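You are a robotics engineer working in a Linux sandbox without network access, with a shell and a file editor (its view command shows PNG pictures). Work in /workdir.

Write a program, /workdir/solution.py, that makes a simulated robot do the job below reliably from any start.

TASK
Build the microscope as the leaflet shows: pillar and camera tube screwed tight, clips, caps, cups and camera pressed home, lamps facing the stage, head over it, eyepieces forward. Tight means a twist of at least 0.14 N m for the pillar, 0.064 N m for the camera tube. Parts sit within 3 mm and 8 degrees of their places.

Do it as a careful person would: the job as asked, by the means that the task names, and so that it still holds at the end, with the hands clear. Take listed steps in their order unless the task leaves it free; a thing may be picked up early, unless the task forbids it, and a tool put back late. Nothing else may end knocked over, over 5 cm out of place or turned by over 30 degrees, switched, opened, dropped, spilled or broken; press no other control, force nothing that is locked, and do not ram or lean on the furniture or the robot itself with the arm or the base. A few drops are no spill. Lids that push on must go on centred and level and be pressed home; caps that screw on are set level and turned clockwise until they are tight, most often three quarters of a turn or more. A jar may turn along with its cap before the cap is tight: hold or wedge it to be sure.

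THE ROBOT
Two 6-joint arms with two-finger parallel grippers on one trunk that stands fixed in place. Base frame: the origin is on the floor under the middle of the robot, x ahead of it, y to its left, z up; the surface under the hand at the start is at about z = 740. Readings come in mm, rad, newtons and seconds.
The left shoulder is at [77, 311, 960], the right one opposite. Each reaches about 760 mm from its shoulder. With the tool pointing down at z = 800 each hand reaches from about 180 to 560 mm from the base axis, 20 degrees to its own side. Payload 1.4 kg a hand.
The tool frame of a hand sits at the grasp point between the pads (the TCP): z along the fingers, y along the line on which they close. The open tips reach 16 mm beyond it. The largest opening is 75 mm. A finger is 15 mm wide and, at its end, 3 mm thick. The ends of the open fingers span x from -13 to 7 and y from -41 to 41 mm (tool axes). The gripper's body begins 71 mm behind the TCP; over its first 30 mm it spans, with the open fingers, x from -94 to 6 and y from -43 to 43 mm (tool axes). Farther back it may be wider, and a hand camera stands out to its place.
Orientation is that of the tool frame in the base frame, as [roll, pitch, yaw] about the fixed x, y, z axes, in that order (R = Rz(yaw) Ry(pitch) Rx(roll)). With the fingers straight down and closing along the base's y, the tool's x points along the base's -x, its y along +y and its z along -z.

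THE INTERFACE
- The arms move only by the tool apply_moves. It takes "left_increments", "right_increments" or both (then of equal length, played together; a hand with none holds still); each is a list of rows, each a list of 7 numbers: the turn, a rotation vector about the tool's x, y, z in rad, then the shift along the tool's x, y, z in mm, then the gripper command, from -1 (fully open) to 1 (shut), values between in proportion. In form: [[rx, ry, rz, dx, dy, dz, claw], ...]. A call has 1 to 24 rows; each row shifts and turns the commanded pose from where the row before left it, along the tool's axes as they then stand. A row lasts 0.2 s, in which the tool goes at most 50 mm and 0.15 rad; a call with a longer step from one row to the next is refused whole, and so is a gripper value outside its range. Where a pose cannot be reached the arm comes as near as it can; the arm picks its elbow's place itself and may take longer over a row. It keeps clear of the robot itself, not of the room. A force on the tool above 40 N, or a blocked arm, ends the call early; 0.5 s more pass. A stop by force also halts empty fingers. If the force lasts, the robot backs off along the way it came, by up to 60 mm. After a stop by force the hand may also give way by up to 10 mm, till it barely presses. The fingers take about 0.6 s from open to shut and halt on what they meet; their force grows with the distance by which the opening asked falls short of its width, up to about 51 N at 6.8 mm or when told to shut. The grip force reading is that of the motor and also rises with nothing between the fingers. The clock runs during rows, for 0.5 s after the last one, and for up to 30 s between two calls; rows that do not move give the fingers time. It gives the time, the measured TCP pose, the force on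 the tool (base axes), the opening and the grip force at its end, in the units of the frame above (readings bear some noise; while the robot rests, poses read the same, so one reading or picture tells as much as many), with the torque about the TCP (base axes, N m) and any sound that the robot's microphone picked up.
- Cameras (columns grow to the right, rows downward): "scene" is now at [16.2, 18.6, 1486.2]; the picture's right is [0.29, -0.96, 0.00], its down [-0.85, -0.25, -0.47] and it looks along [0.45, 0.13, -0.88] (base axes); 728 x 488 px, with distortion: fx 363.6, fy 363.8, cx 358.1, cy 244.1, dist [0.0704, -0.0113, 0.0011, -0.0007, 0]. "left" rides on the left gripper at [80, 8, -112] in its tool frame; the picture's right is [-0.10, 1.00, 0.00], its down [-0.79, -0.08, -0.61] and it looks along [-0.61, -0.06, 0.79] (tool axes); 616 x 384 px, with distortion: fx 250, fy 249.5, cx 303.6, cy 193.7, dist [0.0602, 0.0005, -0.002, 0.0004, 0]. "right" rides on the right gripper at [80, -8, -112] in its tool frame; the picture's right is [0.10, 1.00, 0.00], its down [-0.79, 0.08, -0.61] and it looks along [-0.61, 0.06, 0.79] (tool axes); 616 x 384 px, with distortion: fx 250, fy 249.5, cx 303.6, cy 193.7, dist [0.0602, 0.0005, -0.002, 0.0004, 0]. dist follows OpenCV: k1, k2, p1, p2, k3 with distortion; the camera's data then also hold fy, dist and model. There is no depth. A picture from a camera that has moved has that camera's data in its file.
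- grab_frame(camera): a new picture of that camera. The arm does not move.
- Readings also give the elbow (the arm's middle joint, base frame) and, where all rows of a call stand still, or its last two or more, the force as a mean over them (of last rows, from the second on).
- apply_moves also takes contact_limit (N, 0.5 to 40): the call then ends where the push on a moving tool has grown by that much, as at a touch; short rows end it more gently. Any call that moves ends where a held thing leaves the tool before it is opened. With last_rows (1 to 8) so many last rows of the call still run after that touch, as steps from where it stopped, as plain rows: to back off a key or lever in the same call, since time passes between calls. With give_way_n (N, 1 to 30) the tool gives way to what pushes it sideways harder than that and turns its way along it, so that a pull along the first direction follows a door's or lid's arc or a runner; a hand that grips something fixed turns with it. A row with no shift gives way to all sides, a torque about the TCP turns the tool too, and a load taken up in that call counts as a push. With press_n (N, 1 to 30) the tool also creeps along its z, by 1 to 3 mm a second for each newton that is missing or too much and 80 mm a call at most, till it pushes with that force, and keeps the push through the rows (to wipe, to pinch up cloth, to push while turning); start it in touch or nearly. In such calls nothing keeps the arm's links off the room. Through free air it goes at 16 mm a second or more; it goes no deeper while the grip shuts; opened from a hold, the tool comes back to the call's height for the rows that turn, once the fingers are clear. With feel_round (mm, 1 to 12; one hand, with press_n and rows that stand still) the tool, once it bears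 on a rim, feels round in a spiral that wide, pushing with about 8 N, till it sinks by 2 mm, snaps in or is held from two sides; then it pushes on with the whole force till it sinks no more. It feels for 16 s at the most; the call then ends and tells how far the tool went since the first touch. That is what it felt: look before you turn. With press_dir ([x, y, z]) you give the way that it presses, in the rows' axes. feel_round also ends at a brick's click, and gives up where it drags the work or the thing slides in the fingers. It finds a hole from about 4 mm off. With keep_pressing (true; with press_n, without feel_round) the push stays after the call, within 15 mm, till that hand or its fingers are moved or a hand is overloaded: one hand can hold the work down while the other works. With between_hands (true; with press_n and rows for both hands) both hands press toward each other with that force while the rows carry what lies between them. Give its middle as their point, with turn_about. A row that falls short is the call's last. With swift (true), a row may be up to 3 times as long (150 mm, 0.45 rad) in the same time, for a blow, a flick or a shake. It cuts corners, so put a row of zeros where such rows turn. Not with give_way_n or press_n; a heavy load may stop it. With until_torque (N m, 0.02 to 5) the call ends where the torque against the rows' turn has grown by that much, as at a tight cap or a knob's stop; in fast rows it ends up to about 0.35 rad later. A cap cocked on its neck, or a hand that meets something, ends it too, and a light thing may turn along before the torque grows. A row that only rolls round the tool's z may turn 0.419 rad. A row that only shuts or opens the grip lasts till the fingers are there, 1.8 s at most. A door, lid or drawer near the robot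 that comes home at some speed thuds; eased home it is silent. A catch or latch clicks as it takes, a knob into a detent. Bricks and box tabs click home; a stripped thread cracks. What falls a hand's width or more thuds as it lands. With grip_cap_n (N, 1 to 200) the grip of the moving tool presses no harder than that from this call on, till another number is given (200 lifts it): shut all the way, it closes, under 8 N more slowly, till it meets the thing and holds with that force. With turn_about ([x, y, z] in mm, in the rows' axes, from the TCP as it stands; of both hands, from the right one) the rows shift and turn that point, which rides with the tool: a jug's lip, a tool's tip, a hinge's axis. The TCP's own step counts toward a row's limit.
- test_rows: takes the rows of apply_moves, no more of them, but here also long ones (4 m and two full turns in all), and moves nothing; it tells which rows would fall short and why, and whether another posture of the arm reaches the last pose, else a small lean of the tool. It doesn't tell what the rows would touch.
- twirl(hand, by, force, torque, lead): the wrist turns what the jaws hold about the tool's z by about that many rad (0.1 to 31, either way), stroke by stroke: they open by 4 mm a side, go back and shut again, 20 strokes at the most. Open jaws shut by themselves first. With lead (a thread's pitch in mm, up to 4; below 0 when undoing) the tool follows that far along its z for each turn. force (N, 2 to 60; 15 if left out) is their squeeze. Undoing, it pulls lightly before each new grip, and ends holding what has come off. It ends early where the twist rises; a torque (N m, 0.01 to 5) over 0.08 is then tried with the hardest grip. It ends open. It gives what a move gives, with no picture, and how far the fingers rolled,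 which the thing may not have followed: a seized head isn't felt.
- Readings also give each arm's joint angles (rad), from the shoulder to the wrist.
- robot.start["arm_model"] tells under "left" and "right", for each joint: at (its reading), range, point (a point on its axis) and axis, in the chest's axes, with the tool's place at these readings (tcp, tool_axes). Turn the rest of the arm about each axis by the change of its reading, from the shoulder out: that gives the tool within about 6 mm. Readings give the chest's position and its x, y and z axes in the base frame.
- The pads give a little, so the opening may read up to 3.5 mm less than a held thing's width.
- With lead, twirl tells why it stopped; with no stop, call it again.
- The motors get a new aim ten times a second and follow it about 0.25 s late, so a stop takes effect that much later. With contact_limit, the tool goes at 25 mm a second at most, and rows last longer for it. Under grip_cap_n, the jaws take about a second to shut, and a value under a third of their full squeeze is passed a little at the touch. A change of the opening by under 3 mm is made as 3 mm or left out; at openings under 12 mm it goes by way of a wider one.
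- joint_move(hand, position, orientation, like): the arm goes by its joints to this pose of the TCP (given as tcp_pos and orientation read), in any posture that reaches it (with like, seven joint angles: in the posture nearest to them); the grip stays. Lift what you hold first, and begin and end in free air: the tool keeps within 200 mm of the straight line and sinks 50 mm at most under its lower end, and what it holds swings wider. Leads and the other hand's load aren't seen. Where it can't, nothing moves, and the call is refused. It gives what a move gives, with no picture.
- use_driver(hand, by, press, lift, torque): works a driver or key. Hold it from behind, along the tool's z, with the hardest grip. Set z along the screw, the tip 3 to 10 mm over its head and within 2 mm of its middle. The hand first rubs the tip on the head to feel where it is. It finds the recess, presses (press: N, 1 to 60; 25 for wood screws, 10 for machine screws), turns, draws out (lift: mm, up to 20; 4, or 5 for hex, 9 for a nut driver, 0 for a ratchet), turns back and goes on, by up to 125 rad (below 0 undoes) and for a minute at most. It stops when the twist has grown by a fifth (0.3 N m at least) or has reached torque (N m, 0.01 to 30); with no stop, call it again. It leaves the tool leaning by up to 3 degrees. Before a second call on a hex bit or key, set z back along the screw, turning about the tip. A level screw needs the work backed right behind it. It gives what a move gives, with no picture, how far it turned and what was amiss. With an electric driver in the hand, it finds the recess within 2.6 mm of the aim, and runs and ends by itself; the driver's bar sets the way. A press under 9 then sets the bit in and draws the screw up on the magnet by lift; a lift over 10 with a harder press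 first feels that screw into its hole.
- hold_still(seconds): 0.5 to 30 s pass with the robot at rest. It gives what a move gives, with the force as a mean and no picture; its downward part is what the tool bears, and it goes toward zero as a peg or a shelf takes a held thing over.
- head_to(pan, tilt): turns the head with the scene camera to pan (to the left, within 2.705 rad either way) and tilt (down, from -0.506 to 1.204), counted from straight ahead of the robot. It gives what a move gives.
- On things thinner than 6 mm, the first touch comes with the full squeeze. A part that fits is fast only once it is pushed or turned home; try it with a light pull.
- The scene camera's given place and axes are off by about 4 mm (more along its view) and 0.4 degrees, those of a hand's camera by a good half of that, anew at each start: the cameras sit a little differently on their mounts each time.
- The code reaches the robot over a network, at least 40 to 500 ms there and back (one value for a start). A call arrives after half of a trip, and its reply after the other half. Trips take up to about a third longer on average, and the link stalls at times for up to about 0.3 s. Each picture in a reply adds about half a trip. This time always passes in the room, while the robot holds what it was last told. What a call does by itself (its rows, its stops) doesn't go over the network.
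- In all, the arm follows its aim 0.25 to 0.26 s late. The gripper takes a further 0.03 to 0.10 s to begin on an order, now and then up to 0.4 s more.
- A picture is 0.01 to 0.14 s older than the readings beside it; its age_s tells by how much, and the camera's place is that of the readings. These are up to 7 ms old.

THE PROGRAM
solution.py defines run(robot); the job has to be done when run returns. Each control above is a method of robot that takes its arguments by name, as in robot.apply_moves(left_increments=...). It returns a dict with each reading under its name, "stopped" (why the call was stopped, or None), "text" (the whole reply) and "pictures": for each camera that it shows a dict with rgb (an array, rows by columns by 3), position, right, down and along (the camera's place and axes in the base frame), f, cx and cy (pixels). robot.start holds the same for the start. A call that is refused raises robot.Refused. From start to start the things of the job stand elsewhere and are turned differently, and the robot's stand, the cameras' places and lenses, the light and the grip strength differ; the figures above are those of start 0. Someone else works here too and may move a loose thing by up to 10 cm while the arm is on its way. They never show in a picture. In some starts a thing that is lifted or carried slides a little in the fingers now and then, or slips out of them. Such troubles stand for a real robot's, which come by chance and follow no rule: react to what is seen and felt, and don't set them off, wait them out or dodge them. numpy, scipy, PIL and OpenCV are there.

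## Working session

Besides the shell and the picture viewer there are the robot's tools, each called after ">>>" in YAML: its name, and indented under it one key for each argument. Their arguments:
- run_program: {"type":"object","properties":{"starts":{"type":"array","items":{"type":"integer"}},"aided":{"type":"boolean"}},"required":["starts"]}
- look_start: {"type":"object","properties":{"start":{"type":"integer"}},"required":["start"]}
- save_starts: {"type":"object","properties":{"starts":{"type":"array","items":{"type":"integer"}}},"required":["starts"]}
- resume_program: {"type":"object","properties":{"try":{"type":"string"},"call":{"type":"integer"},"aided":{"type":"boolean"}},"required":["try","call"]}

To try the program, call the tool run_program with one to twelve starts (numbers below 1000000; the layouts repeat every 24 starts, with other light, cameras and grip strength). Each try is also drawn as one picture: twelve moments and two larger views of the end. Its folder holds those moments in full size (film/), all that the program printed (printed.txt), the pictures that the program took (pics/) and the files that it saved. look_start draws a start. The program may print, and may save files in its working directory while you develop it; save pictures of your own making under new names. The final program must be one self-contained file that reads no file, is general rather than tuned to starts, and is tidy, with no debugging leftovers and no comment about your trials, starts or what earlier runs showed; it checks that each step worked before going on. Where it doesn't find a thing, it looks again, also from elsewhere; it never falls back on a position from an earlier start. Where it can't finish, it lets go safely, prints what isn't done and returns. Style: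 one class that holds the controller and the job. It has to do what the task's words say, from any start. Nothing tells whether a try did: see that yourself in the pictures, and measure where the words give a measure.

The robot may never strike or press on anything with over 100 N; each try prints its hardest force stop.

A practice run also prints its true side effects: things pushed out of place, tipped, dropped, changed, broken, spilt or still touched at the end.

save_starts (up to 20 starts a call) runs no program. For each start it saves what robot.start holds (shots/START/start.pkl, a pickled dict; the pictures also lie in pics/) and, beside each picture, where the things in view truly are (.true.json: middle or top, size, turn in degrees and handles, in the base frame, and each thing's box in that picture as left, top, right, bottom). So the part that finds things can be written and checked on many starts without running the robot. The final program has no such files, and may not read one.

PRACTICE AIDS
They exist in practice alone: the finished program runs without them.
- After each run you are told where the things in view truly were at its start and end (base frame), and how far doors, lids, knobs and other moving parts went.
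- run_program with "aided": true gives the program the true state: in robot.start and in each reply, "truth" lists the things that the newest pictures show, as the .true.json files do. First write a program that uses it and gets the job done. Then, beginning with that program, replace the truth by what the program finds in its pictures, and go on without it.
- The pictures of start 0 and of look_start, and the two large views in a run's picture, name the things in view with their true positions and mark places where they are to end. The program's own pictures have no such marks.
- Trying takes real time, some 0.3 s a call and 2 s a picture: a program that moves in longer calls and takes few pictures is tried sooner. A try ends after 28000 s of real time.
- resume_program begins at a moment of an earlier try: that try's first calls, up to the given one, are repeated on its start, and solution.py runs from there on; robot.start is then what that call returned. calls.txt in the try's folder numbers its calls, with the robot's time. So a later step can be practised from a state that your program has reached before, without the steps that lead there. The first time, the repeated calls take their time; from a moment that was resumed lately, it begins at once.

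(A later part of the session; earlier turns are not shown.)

```bash
cd /workdir; cat src/k_control.py
```

```text
# ---------------------------------------------------------------- the controller and the job

STIFFNESS = np.array([80, 78, 80, 20, 10, 10.0])
FRICTION = np.array([4.3, 4.3, 4.3, 5.5, 6, 6.5]) * 1e-3
SQUEEZE = {"filter": 12, "plate": 15, "cap": 35, "cup": 28, "eyepiece": 30, "sleeve": 25, "tube": 30}
SCREWS = {"pillar": SimpleNamespace(squeeze=35, press=2, twist=0.21, strokes=1, turns=4, lead=1.5, last=200 * DEG),
          "tube": SimpleNamespace(squeeze=16, press=6, twist=0.15, strokes=2, turns=3, lead=1.0, last=50 * DEG)}
ASKEW = {"clip": 4 * DEG, "lamp": 4 * DEG, "arm": 0.9 * DEG, "head": 2.5 * DEG}


def likeliest(misses, catch):
    """Where best to aim for a seat's mouth, counted from where it is seen, when a part has met its rim at these spots."""
    spots = np.mgrid[-4:4.1:0.25, -4:4.1:0.25].reshape(2, -1).T * catch
    likely = (1 + ((spots / catch) ** 2).sum(1) / 6) ** -3
    for miss in misses:
        likely *= 1 - 0.85 * np.exp(-(np.linalg.norm(spots - miss, axis=1) / catch) ** 4)
    return spots[(np.exp(-cdist(spots, spots, "sqeuclidean") / (1 + catch ** 2)) @ likely).argmax()]


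class Trouble(Exception):
    """A step has not worked."""


class Builder:
    """Builds the microscope."""

    def __init__(self, robot):
        self.robot, self.belief = robot, Belief()
        self.aim = {hand: tool_pose(robot.start, hand) for hand in SIDE}
        self.claw = {hand: -1.0 for hand in SIDE}
        self.drift = {hand: 20 for hand in SIDE}
        self.steps, self.snapped, self.missing = leaflet_steps(), False, []
        self.random, self.setbacks = np.random.default_rng(0), (Trouble, robot.Refused, np.linalg.LinAlgError)
        self.take(robot.start)

    # ------------------------------------------------------------ moving the arms

    def take(self, reply):
        self.reply = reply
        for sound in re.findall("snap|click|pop", "".join(re.findall("^heard.*", reply["text"], re.MULTILINE))):
            self.snapped = sound != "pop"
        for hand in SIDE:
            self.belief.take_reading(hand, joint_angles(reply, hand), reply[hand + "_width"])

    def play(self, hand, aims, **options):
        """Commands one posture after another, counted as the joints read."""
        rows, last = [], self.aim[hand]
        for aim in forward(hand, np.clip(aims, JOINT_LOW + 0.01, JOINT_HIGH - 0.01)):
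            step = difference(aim, last)
            count = int(max(np.linalg.norm(step[:3]) / 48, np.linalg.norm(step[3:]) / 0.14)) + 1
            rows += [nudged(last, step * (i + 1) / count) for i in range(count)]
            last = aim
        for first in range(0, len(rows), 24):
            poses = [self.aim[hand]] + rows[first:first + 24]
            steps = [inverse(a) @ b for a, b in zip(poses, poses[1:])]
            increments = [[*rotvec(step).tolist(), *step[:3, 3].tolist(), self.claw[hand]] for step in steps]
            self.take(self.robot.apply_moves(**{hand + "_increments": increments}, **options))
            self.aim[hand], self.drift[hand] = poses[-1], self.drift[hand] + 1
            if self.reply["stopped"] or "commanded pose" in self.reply["text"] or "out of reach" in self.reply["text"]:
                self.aim[hand], self.belief.push[hand] = tool_pose(self.reply, hand), np.zeros(6)
                self.drift[hand] += 20
                if "left the tool" in self.reply["text"]:
                    self.gripped = np.inf
                raise Trouble(f"the {hand} arm stopped: {self.reply['stopped'] or 'out of reach'}")

    def lead(self, hand, read):
        """By how much the command has to lead an arm's joints for its load."""
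        return (burden(hand, read) - burden(hand, read, *self.belief.load(hand))) / STIFFNESS

    def friction(self, hand, read):
        """By how much friction holds an arm's joints back from their command."""
        return FRICTION + 0.08 * np.abs(self.belief.torques(hand, read)) / STIFFNESS

    def follow(self, hand, path, speed=36):
        """Eases the joints through these readings, with the command ahead by what friction will hold back."""
        start, friction = self.belief.read[hand], self.friction(hand, path[-1])
        path = np.vstack([start, path])
        path = np.vstack([start] + [np.linspace(a, b, 2 + int(np.abs(b - a).max() / 0.1))[1:] for a, b in zip(path, path[1:])])
        tools = forward(hand, path)
        steps = np.array([difference(b, a) for a, b in zip(tools, tools[1:])])
        far = np.maximum(np.linalg.norm(steps[:, :3], axis=1), 330 * np.linalg.norm(steps[:, 3:], axis=1)) + 1e-6
        rows = far.sum() / speed
        count = math.ceil(min(rows + 5, 4 + 6 * rows))
        tick = np.arange(count) + 1.0
        pace = np.minimum(1, np.minimum(tick / 3, ((count + 1 - tick) / 5) ** 1.6))
        marks, along = np.cumsum(pace) / pace.sum() * far.sum(), np.append(0, np.cumsum(far))
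        wanted = np.column_stack([np.interp(marks, along, joint) for joint in path.T])
        lead, end_lead = self.lead(hand, start), self.lead(hand, path[-1])
        lag = backward(hand, self.aim[hand]) - start - lead - self.belief.push[hand] / STIFFNESS
        way, aims = np.clip(lag / friction, -1, 1), []
        for i, (before, row) in enumerate(zip(np.vstack([start, wanted]), wanted)):
            coming = wanted[min(i + 2, count - 1)] - before
            way = np.where(np.abs(coming) > 0.0015, np.clip(way + np.sign(coming), -1, 1), way)
            aims.append(row + lead + (end_lead - lead) * marks[i] / marks[-1] + friction * way)
        self.belief.push[hand] = np.zeros(6)
        self.play(hand, np.array(aims))

    def reading(self, hand, tool):
        """What an arm's joints read when its tool truly has this pose."""
        joints = backward(hand, inverse(self.belief.foot(hand)) @ tool)
        return joints - self.belief.bend(hand, joints - self.belief.bend(hand, joints))

    def load(self, hand):
        part = self.belief.held(hand)
        return part and (part.shape, part.pose)

    def heavy(self, hand):
        return self.belief.load(hand)[:1] > (0.35,)

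    def room(self, hand, width=None):
        """The least gap that an arm leaves as it stands, with its fingers as they are or at this opening."""
        belief = self.belief
        return min(Space(belief, hand).clearance(belief.posture(hand), belief.width[hand] if width is None else width, self.load(hand)))

    def route(self, hand, posture):
        belief = self.belief
        return Space(belief, hand).route(belief.posture(hand), posture, belief.width[hand], self.load(hand))

    def anchor(self, hand):
        """Commands the present pose outright now and then, since a long chain of increments drifts."""
        aim = self.aim[hand]
        if self.drift[hand] > 12 and self.room(hand) > 8:
            with contextlib.suppress(self.robot.Refused):
                self.take(self.robot.joint_move(hand=hand, position=aim[:3, 3].tolist(), like=list(self.reply[hand + "_joint angles"]),
                                                orientation=Rotation.from_matrix(aim[:3, :3]).as_euler("xyz").tolist()))
                self.drift[hand] = 0

    def travel(self, hand, posture):
        """Goes to a posture by a way that is free."""
        route = self.route(hand, posture)
        if route is None and self.room(hand) < 20:
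            self.back_off(hand, 50)
            route = self.route(hand, posture)
        if route is None:
            raise Trouble(f"the {hand} arm finds no free way")
        self.anchor(hand)
        speed = 18 if self.heavy(hand) else 28 if self.load(hand) else 36
        self.follow(hand, [joints - self.belief.bend(hand, joints) for joints in route], speed)
        self.anchor(hand)

    def go(self, hand, tool):
        self.travel(hand, Space(self.belief, hand).postures(tool))

    def slide(self, hand, tool, speed=8):
        """Takes the tool to a pose along a straight line."""
        start = self.belief.pose(hand)
        step = difference(tool, start)
        shares = np.linspace(0, 1, 2 + int(np.linalg.norm(step[:3]) / 15))[1:]
        path = np.array([self.reading(hand, nudged(start, share * step)) for share in shares])
        if slack(path).min() < -0.02:
            raise Trouble(f"the {hand} arm cannot reach")
        self.follow(hand, path, speed)

    def withdraw(self, hand, *steps):
        """Shifts the tool by the first of these steps, or of their halves, that leaves most room, as far as the arm reaches."""
        belief, space = self.belief, Space(self.belief, hand)
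        tools = np.array([[shifted(belief.pose(hand), share * scale * step) for share in (0.25, 0.5, 1)]
                          for scale in (1, 0.5) for step in steps])
        reads = np.clip(space.postures(tools) - space.bend, JOINT_LOW + 0.02, JOINT_HIGH - 0.02)
        room = np.minimum(*space.clearance(reads + space.bend, belief.width[hand], self.load(hand)))
        astray = np.linalg.norm((space.tools(reads + space.bend) - tools)[..., :3, 3], axis=-1).max(1)
        merit = np.minimum(room.min(1), 0) + 0.05 * np.minimum(room[:, -1], 10) - 0.4 * np.arange(len(tools)) - 0.5 * astray
        self.follow(hand, reads[merit.argmax()], 12)

    def back_off(self, hand, far):
        back = -self.belief.pose(hand)[:3, 2]
        self.withdraw(hand, far * back, far * unit(Z + back), far * Z)

    def relax(self, hand):
        """Takes back all of an arm's push."""
        read = self.belief.read[hand]
        self.belief.push[hand] = np.zeros(6)
        self.play(hand, np.linspace(backward(hand, self.aim[hand]), read + self.lead(hand, read), 4)[1:])

    def settle(self, hand, tool, point=None, loose=None, tolerance=0.8):
        """Brings a point that rides with the tool to where it is at this pose, less exactly along the loose direction.

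        The last millimetres are left to the wrist, and to the joints that friction lets go on the way they went."""
        point, weigh = tool[:3, 3] if point is None else point, np.eye(6) * [1, 1, 1, 55, 55, 55]
        if loose is not None:
            weigh[:3, :3] -= 0.8 * np.outer(loose, loose)
        for _ in range(9 if loose is None else 14):
            read, friction = self.belief.read[hand], self.friction(hand, self.belief.read[hand])
            steps = both(self.belief.foot(hand)) @ lever(point - tool[:3, 3]) @ jacobian(hand, self.belief.posture(hand))
            moves, miss = weigh @ steps, weigh @ lever(point - tool[:3, 3]) @ difference(tool, self.belief.pose(hand))
            if np.linalg.norm(miss[:3]) < tolerance and np.linalg.norm(miss[3:]) < 1.1 * tolerance:
                break
            aim = backward(hand, self.aim[hand])
            lag = aim - read - self.lead(hand, read)
            if np.linalg.norm(steps[:3] @ (lag - np.clip(lag, -1.3 * friction, 1.3 * friction))) > 12 + 5 * self.heavy(hand):
                self.note("STRAINED", (lag * 1e3).round().tolist())
                self.relax(hand)
                break
            miss *= min(1, 9 / np.linalg.norm(miss[:3]))
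            way = np.clip(lag / friction, -1, 1)
            jump = np.linalg.norm(moves, axis=0) * friction * 0.2
            choices = []
            for free in (np.array([*arm, 1, 1, 1], bool) for arm in np.ndindex(2, 2, 2)):
                turn = np.zeros(6)
                turn[free] = np.linalg.lstsq(moves[:, free], miss, rcond=None)[0]
                risk = (jump * free * np.where(turn * way > 0, 0.7, 1.5))
                choices.append((np.sum((moves @ turn - miss) ** 2) + risk @ risk, turn))
            turn = min(choices, key=lambda choice: choice[0])[1]
            turn *= np.abs(turn) * np.linalg.norm(moves, axis=0) > 0.25
            back = friction * (np.sign(turn) * np.maximum(0.6 - way * np.sign(turn), 0) - 0.8 * way * (turn == 0))
            self.play(hand, aim + np.outer([0.6, 1, 1, 1], back) + np.outer([0.1, 0.45, 0.75, 0.9], turn))
        return lever(point - tool[:3, 3]) @ difference(tool, self.belief.pose(hand))

    def fall(self, hand, point):
        """The step of a point that rides with the tool when the shoulder alone lowers it by a radian."""
        return self.belief.foot(hand)[:3, :3] @ jacobian(hand, self.belief.posture(hand), apply(inverse(self.belief.foot(hand)), point))[:3, 1]

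    def dip(self, hand, point, axis, depth):
        """Moves a point that rides with the tool against an axis by the shoulder alone, which makes for a sure path.

        Friction holds the other joints. If the point meets something, it bears on it with a few newtons."""
        read, aim = self.belief.read[hand], backward(hand, self.aim[hand])
        inside, rest, way = apply(inverse(self.belief.pose(hand)), point), read + self.lead(hand, read), np.sign(depth)
        end = rest[1] + way * self.friction(hand, read)[1] - depth / (self.fall(hand, point) @ axis)
        aims = np.tile((aim + rest) / 2, (4, 1))
        for extra in (0, 0.005, 0.010, 0.016):
            aims[:, 1] = np.linspace(backward(hand, self.aim[hand])[1], end + way * extra, 5)[1:]
            self.play(hand, aims)
            if way * ((point - apply(self.belief.pose(hand), inside)) @ axis - depth) > -0.6:
                break

    def bear(self, hand, path, point, forces, **options):
        """Runs through tool poses while a point that rides with the tool pushes with these forces, one for each."""
        belief = self.belief
        inside, aims, last, way = apply(inverse(belief.pose(hand)), point), [], belief.read[hand], np.zeros(6)
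        belief.push[hand] = np.zeros(6)
        for tool, force in zip(path, np.broadcast_to(forces, (len(path), 3))):
            read = self.reading(hand, tool)
            if slack(read) < -0.12:
                raise Trouble(f"the {hand} arm cannot reach")
            push = jacobian(hand, read, apply(forward(hand, read), inside))[:3].T @ force * 1e-3
            way = np.where(np.abs(read - last) > 0.002, np.sign(read - last), way) * bool(aims)
            way[1] = way[1] or 0.8 * np.clip(push[1] / 0.5, -1, 1)
            give = 1 / STIFFNESS + belief.errors[belief.span(hand, FLEX)]
            aims.append(read + self.lead(hand, read) + push * give + way * self.friction(hand, read))
            last = read
        belief.push[hand] = push
        self.play(hand, np.array(aims), **options)

    def twist(self, hand, pose):
        """The torque in N m that a tool gives about the z axis of a pose."""
        arm = (self.belief.pose(hand)[:3, 3] - pose[:3, 3]) * 1e-3
        return -(self.reply[hand + "_wrist_torque"] + cross(arm, self.reply[hand + "_wrist_force"])) @ pose[:3, 2]

    def open(self, hand, width):
        self.claw[hand] = 1 - 2 * min(width, 75) / 75
        if abs(self.belief.width[hand] - min(width, 75)) > 1.5:
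            self.play(hand, np.tile(backward(hand, self.aim[hand]), (3, 1)))

    def narrow(self, hand, width):
        """Closes empty fingers as far as this opening, once they have nothing between them."""
        if width < self.belief.width[hand]:
            for _ in range(3):
                if min(self.room(hand, opening) for opening in np.linspace(width, self.belief.width[hand], 6)) < 4:
                    self.back_off(hand, 35)
            self.open(hand, width)

    def shut(self, hand, force):
        self.claw[hand] = 1.0
        self.play(hand, np.tile(backward(hand, self.aim[hand]), (3, 1)), grip_cap_n=force)
        return self.belief.width[hand]

    def park(self, hand):
        if np.abs(self.belief.read[hand] - PARK).max() > 0.2:
            self.travel(hand, PARK)
```

```bash
cd /workdir; cat src/l_seeing.py
```

```text
    # ------------------------------------------------------------ looking

    def shoot(self, name):
        self.view = View(self.belief, name, Picture(self.robot.grab_frame(camera=name)["pictures"][name]))

    def look(self, name, *first, but=None):
        """Takes a picture and fits all that it shows: the base, these things, the rest. Gives each thing's share of found edges."""
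        belief, held, shares = self.belief, self.belief.held(name), {}
        self.shoot(name)
        belief.distrust("scene", 0.06 * (name == "scene"))
        for finger in (0, 1) if name in SIDE and not held else ():
            self.fit(finger)
        if held in first:
            self.check_grip(held, [self.view])
        rest = sorted(belief.things, key=lambda thing: ("tray" in thing.kind, -thing.shape.radius))
        for thing in dict.fromkeys([*belief.of("base"), *first, *rest]):
            shares[thing] = None if thing is but or thing.kind == "leaflet" or belief.pose(thing)[2, 3] < 0 else self.fit(thing)
            if shares[thing] is not None and shares[thing] < 0.4 and self.recapture(thing):
                shares[thing] = self.fit(thing)
        return shares

    def fit(self, thing, extra=None, view=None):
        view, squashed = view or self.view, thing in self.belief.of("cup") and self.belief.width.get(thing.holder, 75) < 30
        return None if squashed else self.belief.observe(view.name, view.picture, thing, extra=extra)

    def support(self, things, views, extra):
        """How many edges of these things the views show, if each may be off by a step of that covariance; and of how many."""
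        fits = [fit for thing in things for view in views if (fit := self.fit(thing, extra, view))]
        return sum(count for _, count, _ in fits), sum(count / max(share, 0.01) for share, count, _ in fits)

    def recapture(self, thing):
        """Looks further afield for one of the big things when the last picture does not show it where it was."""
        belief, view, before = self.belief, self.view, thing.pose
        if thing.seat and thing.kind in ("arm", "head"):
            return self.retrace(thing, np.arange(-8, 9) * 9 * DEG)
        if thing.kind in HANDLES:
            return False
        found = self.refit(thing, [(doubt((n, n, 0), (0, 0, 0.4 * n)) + doubt(2, 0.5), 0.2 + n / 300) for n in (10, 35)], 0.55)
        moved = np.linalg.norm(thing.pose[:3, 3] - before[:3, 3]) > 20
        if thing.kind != "base":
            return found
        belief.distrust(view.name)
        if view.name in SIDE:
            self.look("scene")
            self.view = view
        elif not found and (self.fit(thing) or 0) < 0.3 and lacks(belief, view.name, view.picture, thing):
            self.lose(thing)
        if moved or thing.lost:
            raise Trouble("the base has been moved")
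        return True

    def refit(self, thing, guesses, least, views=None):
        """Moves a thing to where the last picture or these views show it, if one of these guesses at how far it may have
        moved (a covariance, and by how much more of its edges have to be found) leads to a better fit."""
        belief, pose, views, best = self.belief, thing.pose, views or [self.view], (0,)
        found, sought = self.support([thing], views, doubt(0, 0))
        for (wide, gain), view in itertools.product(guesses if sought else (), views):
            fit = self.fit(thing, wide, view)
            if fit:
                belief.loosen(thing, doubt(0, 0), fit[2])
                count, total = self.support([thing], views, wide / 100)
                thing.pose, share = pose, count / max(total, 1)
                if share - gain > max(found / sought, least - gain, best[0]) and count > 0.3 * thing.shape.radius:
                    best = share - gain, wide, fit[2]
        if best[0]:
            self.note("MOVED", thing.kind, found / sought, best[0], best[2])
            belief.loosen(thing, best[1] / 2, best[2])
        return best[0] > 0

    def retrace(self, part, yaws):
        """Turns a seated part by the one of these angles at which the last picture shows it, with what it bears,
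        clearly better than as it is. Tells whether there is such an angle."""
        pose, merits = part.pose, []
        for yaw in (0, *yaws):
            part.pose = about_z(pose, yaw)
            borne = [thing for thing in self.belief.things if thing.holder is part]
            found, sought = np.add(self.support([part], [self.view], doubt(1, (0.3, 0.3, 4))),
                                   self.support(borne, [self.view], doubt(1 + 0.05 * part.shape.radius, (0.3, 0.3, 4))))
            merits.append(found / (sought + 0.2 * part.shape.radius))
            if merits[0] > 0.6:
                break
        part.pose, best = pose, np.argmax(merits)
        self.note("retrace", part.kind, merits[0], merits[best], (0, *yaws)[best] / DEG)
        if merits[best] > max(merits[0] + 0.15, 0.5):
            self.unsettle(part, 5, yaws[best - 1])
        elif merits[0] > 0.5:
            self.unsettle(part, 4)
        return merits[best] > 0.5

    def bearing(self, part):
        """Finds which way a seated clip or lamp faces, trying all round. Tells whether the last picture shows that:
        it has to look down on the part."""
        pose, yaws, merits = part.pose, np.arange(40) * 9 * DEG, []
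        if angle(self.belief.pose(part)[:3, 3] - self.view.picture.read[:3, 3], -Z) > 63 * DEG:
            return False
        for yaw in yaws:
            part.pose = about_z(pose, yaw)
            found, sought = self.support([part], [self.view], doubt(0.7, (1, 1, 4)))
            merits.append(1.7 * found - 0.7 * sought)
        part.pose, best = pose, np.argmax(merits)
        self.note("bearing", part.kind, merits[0], merits[best], yaws[best] / DEG)
        if merits[best] > 14:
            self.unsettle(part, 4, yaws[best] * (merits[best] > merits[0] + 5))
            self.fit(part)
        return merits[best] > 14

    def check_grip(self, part, views):
        """Follows a held part if these views show that it has slid or turned between the pads."""
        belief, small = self.belief, part.shape.radius < 45
        belief.loosen(part, belief.in_grip(part, (0.2, 0.05, 0.2), (0.25, 0.25 + 1.5 * (part.kind == "clip"), 0.25), 1))
        self.refit(part, [(belief.in_grip(part, (shift, 0.2, shift), (0.5, turn + 4 * small, 0.5), roll), gain)
                          for shift, turn, roll, gain in ((0.7, 6, 12, 0.07), (2, 4, 4, 0.1), (6, 12, 12, 0.15))], 0.55, views)

    def review(self, hand, *targets, wide=True):
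        """Checks before a close move that the loose things still lie where they lay."""
        belief = self.belief
        for name in ("scene", hand) if wide else (hand,):
            shares = self.look(name, *targets * (name == hand))
            self.note("review", name, [shares[thing] for thing in targets])
            for thing, share in shares.items():
                close = name == hand and thing in targets
                if thing.holder is not None or thing.kind == "base" or share is None or share > (0.5 if close else 0.35):
                    continue
                beside = name == hand and thing.kind in HANDLES and np.linalg.norm((belief.pose(targets[0]) - thing.pose)[:3, 3]) < 90
                if (close or beside) and self.refit(thing, [(doubt((6, 6, 0.5), (2, 2, 12)), 0.2), (doubt(6, 12), 0.25)], 0.55):
                    self.fit(thing)
                elif (close and share < 0.27 and len(belief.failed) < 3) or lacks(belief, name, self.view.picture, thing):
                    self.lose(thing)
                    if not belief.held(hand) or thing.shape.radius > 45:
                        raise Trouble(f"the {thing.kind} has been moved")
        return shares[targets[0]]

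    def lose(self, thing):
        """From now on a thing has to be looked for, first where it was last."""
        thing.last = apply(self.belief.pose(thing), thing.shape.middle) * [1, 1, 0] + TABLE * Z
        thing.clues = [thing.last]
        self.belief.place(thing, NOWHERE)

    def vantage(self, hand, targets, distance, rises=(35, 90), avoid=()):
        """Brings a hand's camera to where it sees some points from about this far, across the lines of sight to avoid.

        Gives its line of sight, or None if there is no such place."""
        belief, count, targets = self.belief, 6000, np.reshape(targets, (-1, 3))
        space, random = Space(belief, hand), self.random
        far, rise = distance * random.uniform(0.8, 1.9, count), random.uniform(*rises, count) * DEG
        sight = spin(2, random.uniform(-math.pi, math.pi, count)) @ spin(1, math.pi / 2 + rise)
        axes = sight @ spin(2, random.uniform(-math.pi, math.pi, count)) @ spin(1, random.uniform(9, 27, count) * DEG)
        eyes = targets.mean(0) - far[:, None] * sight[..., 2]
        postures = space.postures(frames(eyes - axes @ [80, 0, -112], axes))
        merit = -np.abs(np.log(far / distance)) * 3 - 0.15 * np.linalg.norm(postures - belief.posture(hand), axis=1)
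        merit -= 2 * np.maximum(1.1 - postures[:, 2], 0)
        if len(avoid):
            merit -= 2.5 * ((sight[..., 2] @ np.transpose(avoid)) ** 2).max(1)
        order = np.argsort(-merit)
        order = order[space.slack(postures[order]) > 0.12]
        if len(order):
            order = order[np.minimum(*space.clearance(postures[order], belief.width[hand], self.load(hand))) > 22]
        scene = [solid for solid in belief.scene(OTHER[hand]) if solid[0].distance(apply(inverse(solid[1]), targets)).min() > 3]
        for i in order[:60]:
            blocked = cast(scene, frame(eyes[i]), unit(targets - eyes[i]))[0] < np.linalg.norm(targets - eyes[i], axis=1) - 8
            merit[i] -= 4 * np.mean(blocked)
        for i in sorted(order[:60], key=lambda i: -merit[i])[:5]:
            if self.route(hand, postures[i]):
                self.travel(hand, postures[i])
                return sight[i, :, 2]
        return None

    def tour(self, views, spots, distance):
        """Adds a view of each hand's spots to the views, from a side that they do not yet show it from."""
        belief = self.belief
        belief.floor = TABLE + max([0] + [thing.shape.high[2] - thing.shape.low[2] + 10 for thing in belief.things if thing.lost])
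        try:
            for hand in SIDE:
                for spot in spots[hand]:
                    sights = [spot - view.picture.read[:3, 3] for view in views]
                    known = [unit(sight) for sight in sights if np.linalg.norm(sight) < 1.5 * distance]
                    if self.vantage(hand, spot, distance, (45, 90), known) is not None:
                        self.look(hand)
                        views.append(self.view)
                self.park(hand)
        finally:
            belief.floor = TABLE

    def sweep(self, views, things, *merits):
        """Places those of these things that are lost, the plainest first."""
        belief, arms = self.belief, self.belief.arms()
        for least in merits:
            lost = [thing for thing in things if thing.lost]
            for view in views if lost else ():
                view.prepare(belief)
            belief.recall(arms)
            for thing in lost:
                merit = find(belief, views, thing, least)
                self.note("find", thing.kind, least, merit, not thing.lost, thing.sure)

    def search(self, everywhere):
        """Looks for the lost things, from afar near their last places or everywhere, then closely where it is in doubt."""
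        belief, lost = self.belief, [thing for thing in self.belief.things if thing.lost]
        for hand in SIDE:
            self.park(hand)
        self.look("scene")
        views, base = [self.view], belief.of("base")[0]
        self.sweep(views, belief.of("base", "wide tray", "small tray"), 0.6)
        spots = self.shared([clue for thing in lost for clue in thing.clues[:1] * 3])
        (near, right), (_, left) = belief.mat
        for hand, edge in (("left", left - 150), ("right", right + 150)) if everywhere else ():
            middle = np.append(belief.mat.mean(0), TABLE) if base.lost else base.pose[:3, 3]
            inner = (edge + middle[1]) / 2 + 45 * SIDE[hand]
            grid = [(near + 370, inner), (near + 370, edge), (near + 110, edge), (near + 110, inner)]
            spots[hand] = [middle, middle + 30 * unit([-2, SIDE[hand], 0]), *(np.append(spot, TABLE) for spot in grid),
                           middle - 150 * X, middle]
        self.tour(views, spots, 280)
        self.look("scene")
        views[0] = self.view
        if everywhere:
            belief.mat = find_mat(self.view.picture, belief.camera("scene", self.view.picture)[0])[0]
        self.sweep(views, lost, 1.15, 0.95, 0.75)
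        doubtful = [thing for thing in lost if thing.kind in HANDLES and (thing.lost or not thing.sure or thing.kind in ("clip", "lamp"))]
        self.tour(views, self.shared([clue for thing in doubtful for clue in thing.clues[:1 + thing.lost] * 2]), 150)
        for thing in doubtful:
            belief.place(thing, NOWHERE)
        self.sweep(views, lost, 1.15, 0.95, 0.75)

    @staticmethod
    def shared(spots):
        """Shares spots out to the hands on whose side they lie."""
        return {hand: [spot for spot in spots if SIDE[hand] * spot[1] >= 0] for hand in SIDE}

    def survey(self):
        """Parks the arms and finds the mat and the leaflet."""
        belief = self.belief
        for hand in SIDE:
            self.follow(hand, [PARK])
        for _ in range(3):
            self.look("scene")
            picture = self.view.picture
            belief.mat, whole = find_mat(picture, picture.read)
            if whole:
                break
            sight = np.append(belief.mat.mean(0), TABLE) - picture.read[:3, 3]
            self.take(self.robot.head_to(pan=math.atan2(sight[1], sight[0]), tilt=min(angle(sight, Z) - math.pi / 2, 1.2)))
        belief.place(belief.of("leaflet")[0], find_leaflet(picture, picture.read, belief.mat))
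```

```bash
cd /workdir; cat src/g_grips.py
```

```text
# ---------------------------------------------------------------- how the parts are held, and where they go

ROUND = {"filter", "plate", "pillar", "sleeve", "cap", "tube", "eyepiece", "cup"}
SWIVELS = {"clip", "lamp", "arm", "head"}
STEP = 7.5 * DEG
TIP, PAD = [(2.2, 14), (5, 13.7)], [(2, 11), (0, 5), (-4, 0)]
CORNERS = np.array([(7.5, 0, 16.2), (2.2, 0, 16.2), (-7, 0, 16.2)])


def around(point, width, cost, depths, count=1, axis=Z):
    """Handles across a round piece, in so many directions; the point may be given by its height on the part's axis.

    A depth is the x and z of a point of the pads, or the way up of a part that is taken with the fingertips on the table."""
    point = np.array(point) if np.ndim(point) else point * Z
    return [(point, rot(2 * math.pi * i / count * axis) @ cross(axis, X), width, cost, depths) for i in range(count)]


def across(point, closing, width, cost, depths=PAD):
    return [(np.array(point), way * closing, width, cost, depths) for way in (1, -1)]


HANDLES = {
    "filter": around(1.5, 40, 0, [Z]),
    "plate": around(2.5, 60, 0, [Z]),
    "clip": around(9.5, 10.8, 0, TIP, 24) + around(11.7, 10.8, 0, TIP, 24) + around(5, 10.8, 0.5, TIP, 12)
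    + across((0, -13, 3), Z, 1, 1, TIP) + across((0, -28, 3), Z, 1, 1.2, TIP)
    + [h for z in range(9, 18) for h in across(z * Z, Y, 10.8, -0.8, [X, -X])],
    "lamp": around(13.5, 14.6, 0, TIP, 24) + around(8.5, 14.6, 0, [(2.2, 15)], 24)
    + [h for i in range(6) for h in across((0, -26.6, 52.6), spin(0, 32 * DEG) @ spin(1, 30 * DEG * i) @ Z, 17, 2.5 if i else 1.5, TIP)]
    + around(35, 4.8, 1.2, TIP, 24),
    "pillar": around(70, 22, 0.2, PAD[1:]) + around(100, 22, 0, PAD[1:]) + around(130, 22, 0.1, PAD[1:]),
    "sleeve": around(45, 32, 0, PAD[1:]) + around(58, 32, 0.1, PAD[:2]),
    "arm": around(34, 44.4, 0.2, PAD, 24) + around(22, 44.4, 0.2, PAD[1:], 24) + across((0, -39.4, 28), X, 64, 0.3)
    + [h for a in range(-90, 91, 45) for h in across(rot(a * DEG * Z) @ [0, -30.6, 10] - 105.5 * Y, rot(a * DEG * Z) @ Y, 7.2, 3, PAD[:1])],
    "cap": around(7.5, 26, 0, TIP + PAD[:1]) + around(10, 26, 0.5, TIP),
    "head": [h for y, z, cost in ((-9, 44, 0), (-3, 46, 0.2), (7, 47, 0.7), (18, 48, 1.5), (4, 37, 0.5)) for h in across((0, y, z), X, 56, cost)]
    + around(17, 58.8, 0.3, PAD[:2], 24) + around(-11, 50, 5, PAD[:2], 24)
    + [h for x in (-1, 1) for h in across((37 * x, -38.5, 42), Y, 36, 2) + across((37 * x, -40, 43.2), Z, 26.5, 2)
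       + around([28 * x, -56.4, 82.7] - 12 * TUBE_AXIS, 30, 7, PAD[:2], 12, TUBE_AXIS)],
    "tube": around(17, 30, 0, PAD) + around(25, 30, 0.1, PAD[:2]) + around(9, 30, 0.5, PAD[:1]),
    "camera": around(22, 38, 0, PAD) + around(29, 38, 0.1, TIP + PAD[:2]),
    "eyepiece": around(13, 29, 0, PAD) + around(18, 29, 0.3, TIP),
    "cup": around(8, 32.9, 0, TIP + PAD[:1]) + around(9.5, 32.9, 2, [(2.2, 19)]) + around(8.5, 32.9, 4, [(2.2, 23)]),
}
TOPS = {"plate": (5, 0), "filter": (3, 12), "clip": (14.2, 0), "cap": (16, 8), "camera": (36, 18), "cup": (13.5, 26)}


class Grips:
    """The ways to pinch one kind of part: the tool's pose in the part's frame, the pinched point, width and cost,
    and by how much the fingers open beyond that width to come at it."""

    def __init__(self, kind):
        found, shape = [], SHAPES[kind]
        for point, closing, width, cost, depths in HANDLES[kind]:
            for tilt in np.arange(-24, 24) * STEP:
                down = rot(tilt * closing) @ unit(cross(closing, cross(closing, Z if abs(closing[2]) < 0.99 else X)))
                axes = np.column_stack([cross(closing, down), closing, down])
                for x, z in depths if len(depths[0]) == 2 else self.flush(shape, axes, point, depths):
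                    found.append((frame(point - axes @ [x, 0, z], axes), point, width, cost + 0.02 * max(z - 5, 0)))
        tools, points, widths, costs = (np.array(column, float) for column in zip(*found))
        if kind == "clip":
            post = spread(np.linalg.inv(tools), np.outer(np.arange(0.1, 13.2, 0.2), Z))
            bite = 0.2 * ((np.abs(post[..., 0]) < 7.2) & (post[..., 2] < 16.2)).sum(1)
            costs += 0.8 * np.maximum(5.5 - bite, 0) * (widths > 5)
        kept = self.room(shape, tools, widths) > -0.3
        tools, points, widths, costs, spares = tools[kept], points[kept], widths[kept], costs[kept], np.array([7, 10, 14])
        room = np.array([np.minimum(*(self.room(shape, tools @ frame(-back * Z), np.minimum(widths + spare, 75)) for back in (0, 12)))
                         for spare in spares])
        room = np.minimum(np.minimum.accumulate(np.where(room < spares[:, None] / 2 - 0.6, room, 4)), 3.5)
        risk = np.where(room > 0.3, 3 / (np.abs(room) + 0.5) - 0.75, np.inf) + 0.06 * (14 - spares[:, None])
        kept = np.isfinite(risk.min(0))
        self.tools, self.points, self.widths = tools[kept], points[kept], widths[kept]
        self.costs, self.spares = (costs + risk.min(0))[kept], spares[risk.argmin(0)][kept]
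        self.weak = ((self.points - self.tools[:, :3, 3]) * self.tools[:, :3, 2]).sum(1) > 17

    @staticmethod
    def room(shape, tools, widths):
        """The least gap between a shape and the gripper at each of these poses and openings."""
        inside = spread(tools, BALLS[:, :3] + widths[:, None, None] * BALLS[:, 4:] * Y)
        gaps = np.array([shape.distance(points) for points in inside.swapaxes(0, 1)]).T
        return (gaps - BALLS[:, 3] - 4.3 * (BALLS[:, 2] < -60)).min(1)

    @staticmethod
    def flush(shape, axes, point, ups):
        """The points of the pads that take a part so that the fingers end level with its underside."""
        for up in ups:
            if up @ axes[:, 2] < -0.6:
                corner = min(CORNERS, key=lambda corner: up @ axes @ corner + 1e-3 * abs(corner[0] - 2))
                yield (corner + (((point - shape.cloud) @ up).max() - 0.8) * up @ axes)[::2]

    @classmethod
    @functools.cache
    def of(cls, kind):
        return cls(kind)


def about_z(pose, angles):
    return pose @ frames(np.zeros(3), spin(2, angles))


def twins(kind, pose):
    """The poses that a part may be taken to have when it has this one, as far as they are of use for a grip."""
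    if kind not in ROUND:
        return about_z(pose, np.arange(4 if kind == "camera" else 1) * math.pi / 2)
    if abs(pose[2, 2]) > 0.7:
        return about_z(pose, np.arange(24) * 2 * STEP)
    return about_z(pose, math.atan2(pose[2, 1], pose[2, 0]) + np.array([0, math.pi]))


class Seat:
    """Where a part goes on another and how it is made fast.

    It slides in by entry, of which it goes free under a light push; it finds its way in from catch off, may then
    lean by so many degrees, and is let go at drop above its place."""

    def __init__(self, kind, on, place, entry, free, catch, lean, fit=None, axes=None, drop=0.0):
        self.kind, self.on, self.pose, self.fit = kind, on, frame(place, axes), fit
        self.entry, self.free, self.catch, self.lean, self.drop = entry, free, catch, lean, drop
        self.parent, self.part, self.fast, self.flaw = None, None, False, "its turn has not come"


def leaflet_steps():
    """The seats in the leaflet's order. Each names the kind of part that bears it."""
    lean, aim = spin(0, 30 * DEG), math.atan2(64, 52)
    return [
        [Seat("filter", "base", (0, -30, DECK - 6.5), 6.5, 1.2, 1, 0.3, drop=2.2)],
        [Seat("plate", "base", (0, -30, DECK - 3.5), 3.5, 0.8, 1, 0.3, drop=2.7)],
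        [Seat("clip", "base", (x, 10, DECK), 8.3, 4.8, 1, 1.5, "press") for x in (-22, 22)],
        [Seat("lamp", "base", (way * 64, 22, DECK), 11, 5, 1.2, 3, None, spin(2, -way * aim)) for way in (-1, 1)],
        [Seat("pillar", "base", (0, 75, 30), 10.5, 4, 1.2, 0.3, "screw")],
        [Seat("sleeve", "pillar", (0, 0, 0), 158, 5, 3, 0.5)],
        [Seat("arm", "pillar", (0, 0, 70), 88, 5, 3, 1.2)],
        [Seat("cap", "pillar", (0, 0, 150.8), 7.2, 3, 1.2, 1, "press")],
        [Seat("head", "arm", (0, -105.5, 17.5), 33, 7, 3.5, 0.7)],
        [Seat("tube", "head", (0, 8, 61), 6.5, 3, 1.2, 0.5, "screw")],
        [Seat("camera", "tube", (0, 0, 33.1), 6.2, 3, 1.2, 1, "press")],
        [Seat("eyepiece", "head", (x, -56.4, 82.7), 19.5, 5, 1.2, 1.5, None, lean) for x in (-28, 28)],
        [Seat("cup", "eyepiece", (0, 0, 23.3), 4.6, 2, 1.2, 2, "press") for _ in range(2)]]


def resting(kind, up, place=(0, 0), yaw=0.0):
    """The pose of a part that is laid on the table with this direction of its own upward, its middle over a place."""
    shape, axes = SHAPES[kind], spin(2, yaw) @ rot(swing(up, Z) if up[2] > -0.999 else math.pi * X)
    for _ in range(4):
        down, (normals, depths) = -axes[2], shape.hull
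        with np.errstate(divide="ignore"):
            face = normals[np.where(normals @ down > 0, depths / (normals @ down), np.inf).argmin()]
        axes = rot(swing(axes @ face, -Z)) @ axes
    return frame([*(place - (axes @ shape.middle)[:2]), TABLE - (shape.cloud @ axes[2]).min()], axes)


RESTS = {kind: [Z] for kind in HANDLES}
RESTS.update(clip=[X, -X], lamp=[X, -X], tube=[Z, X], eyepiece=[Z, X], camera=[Z, X])
```

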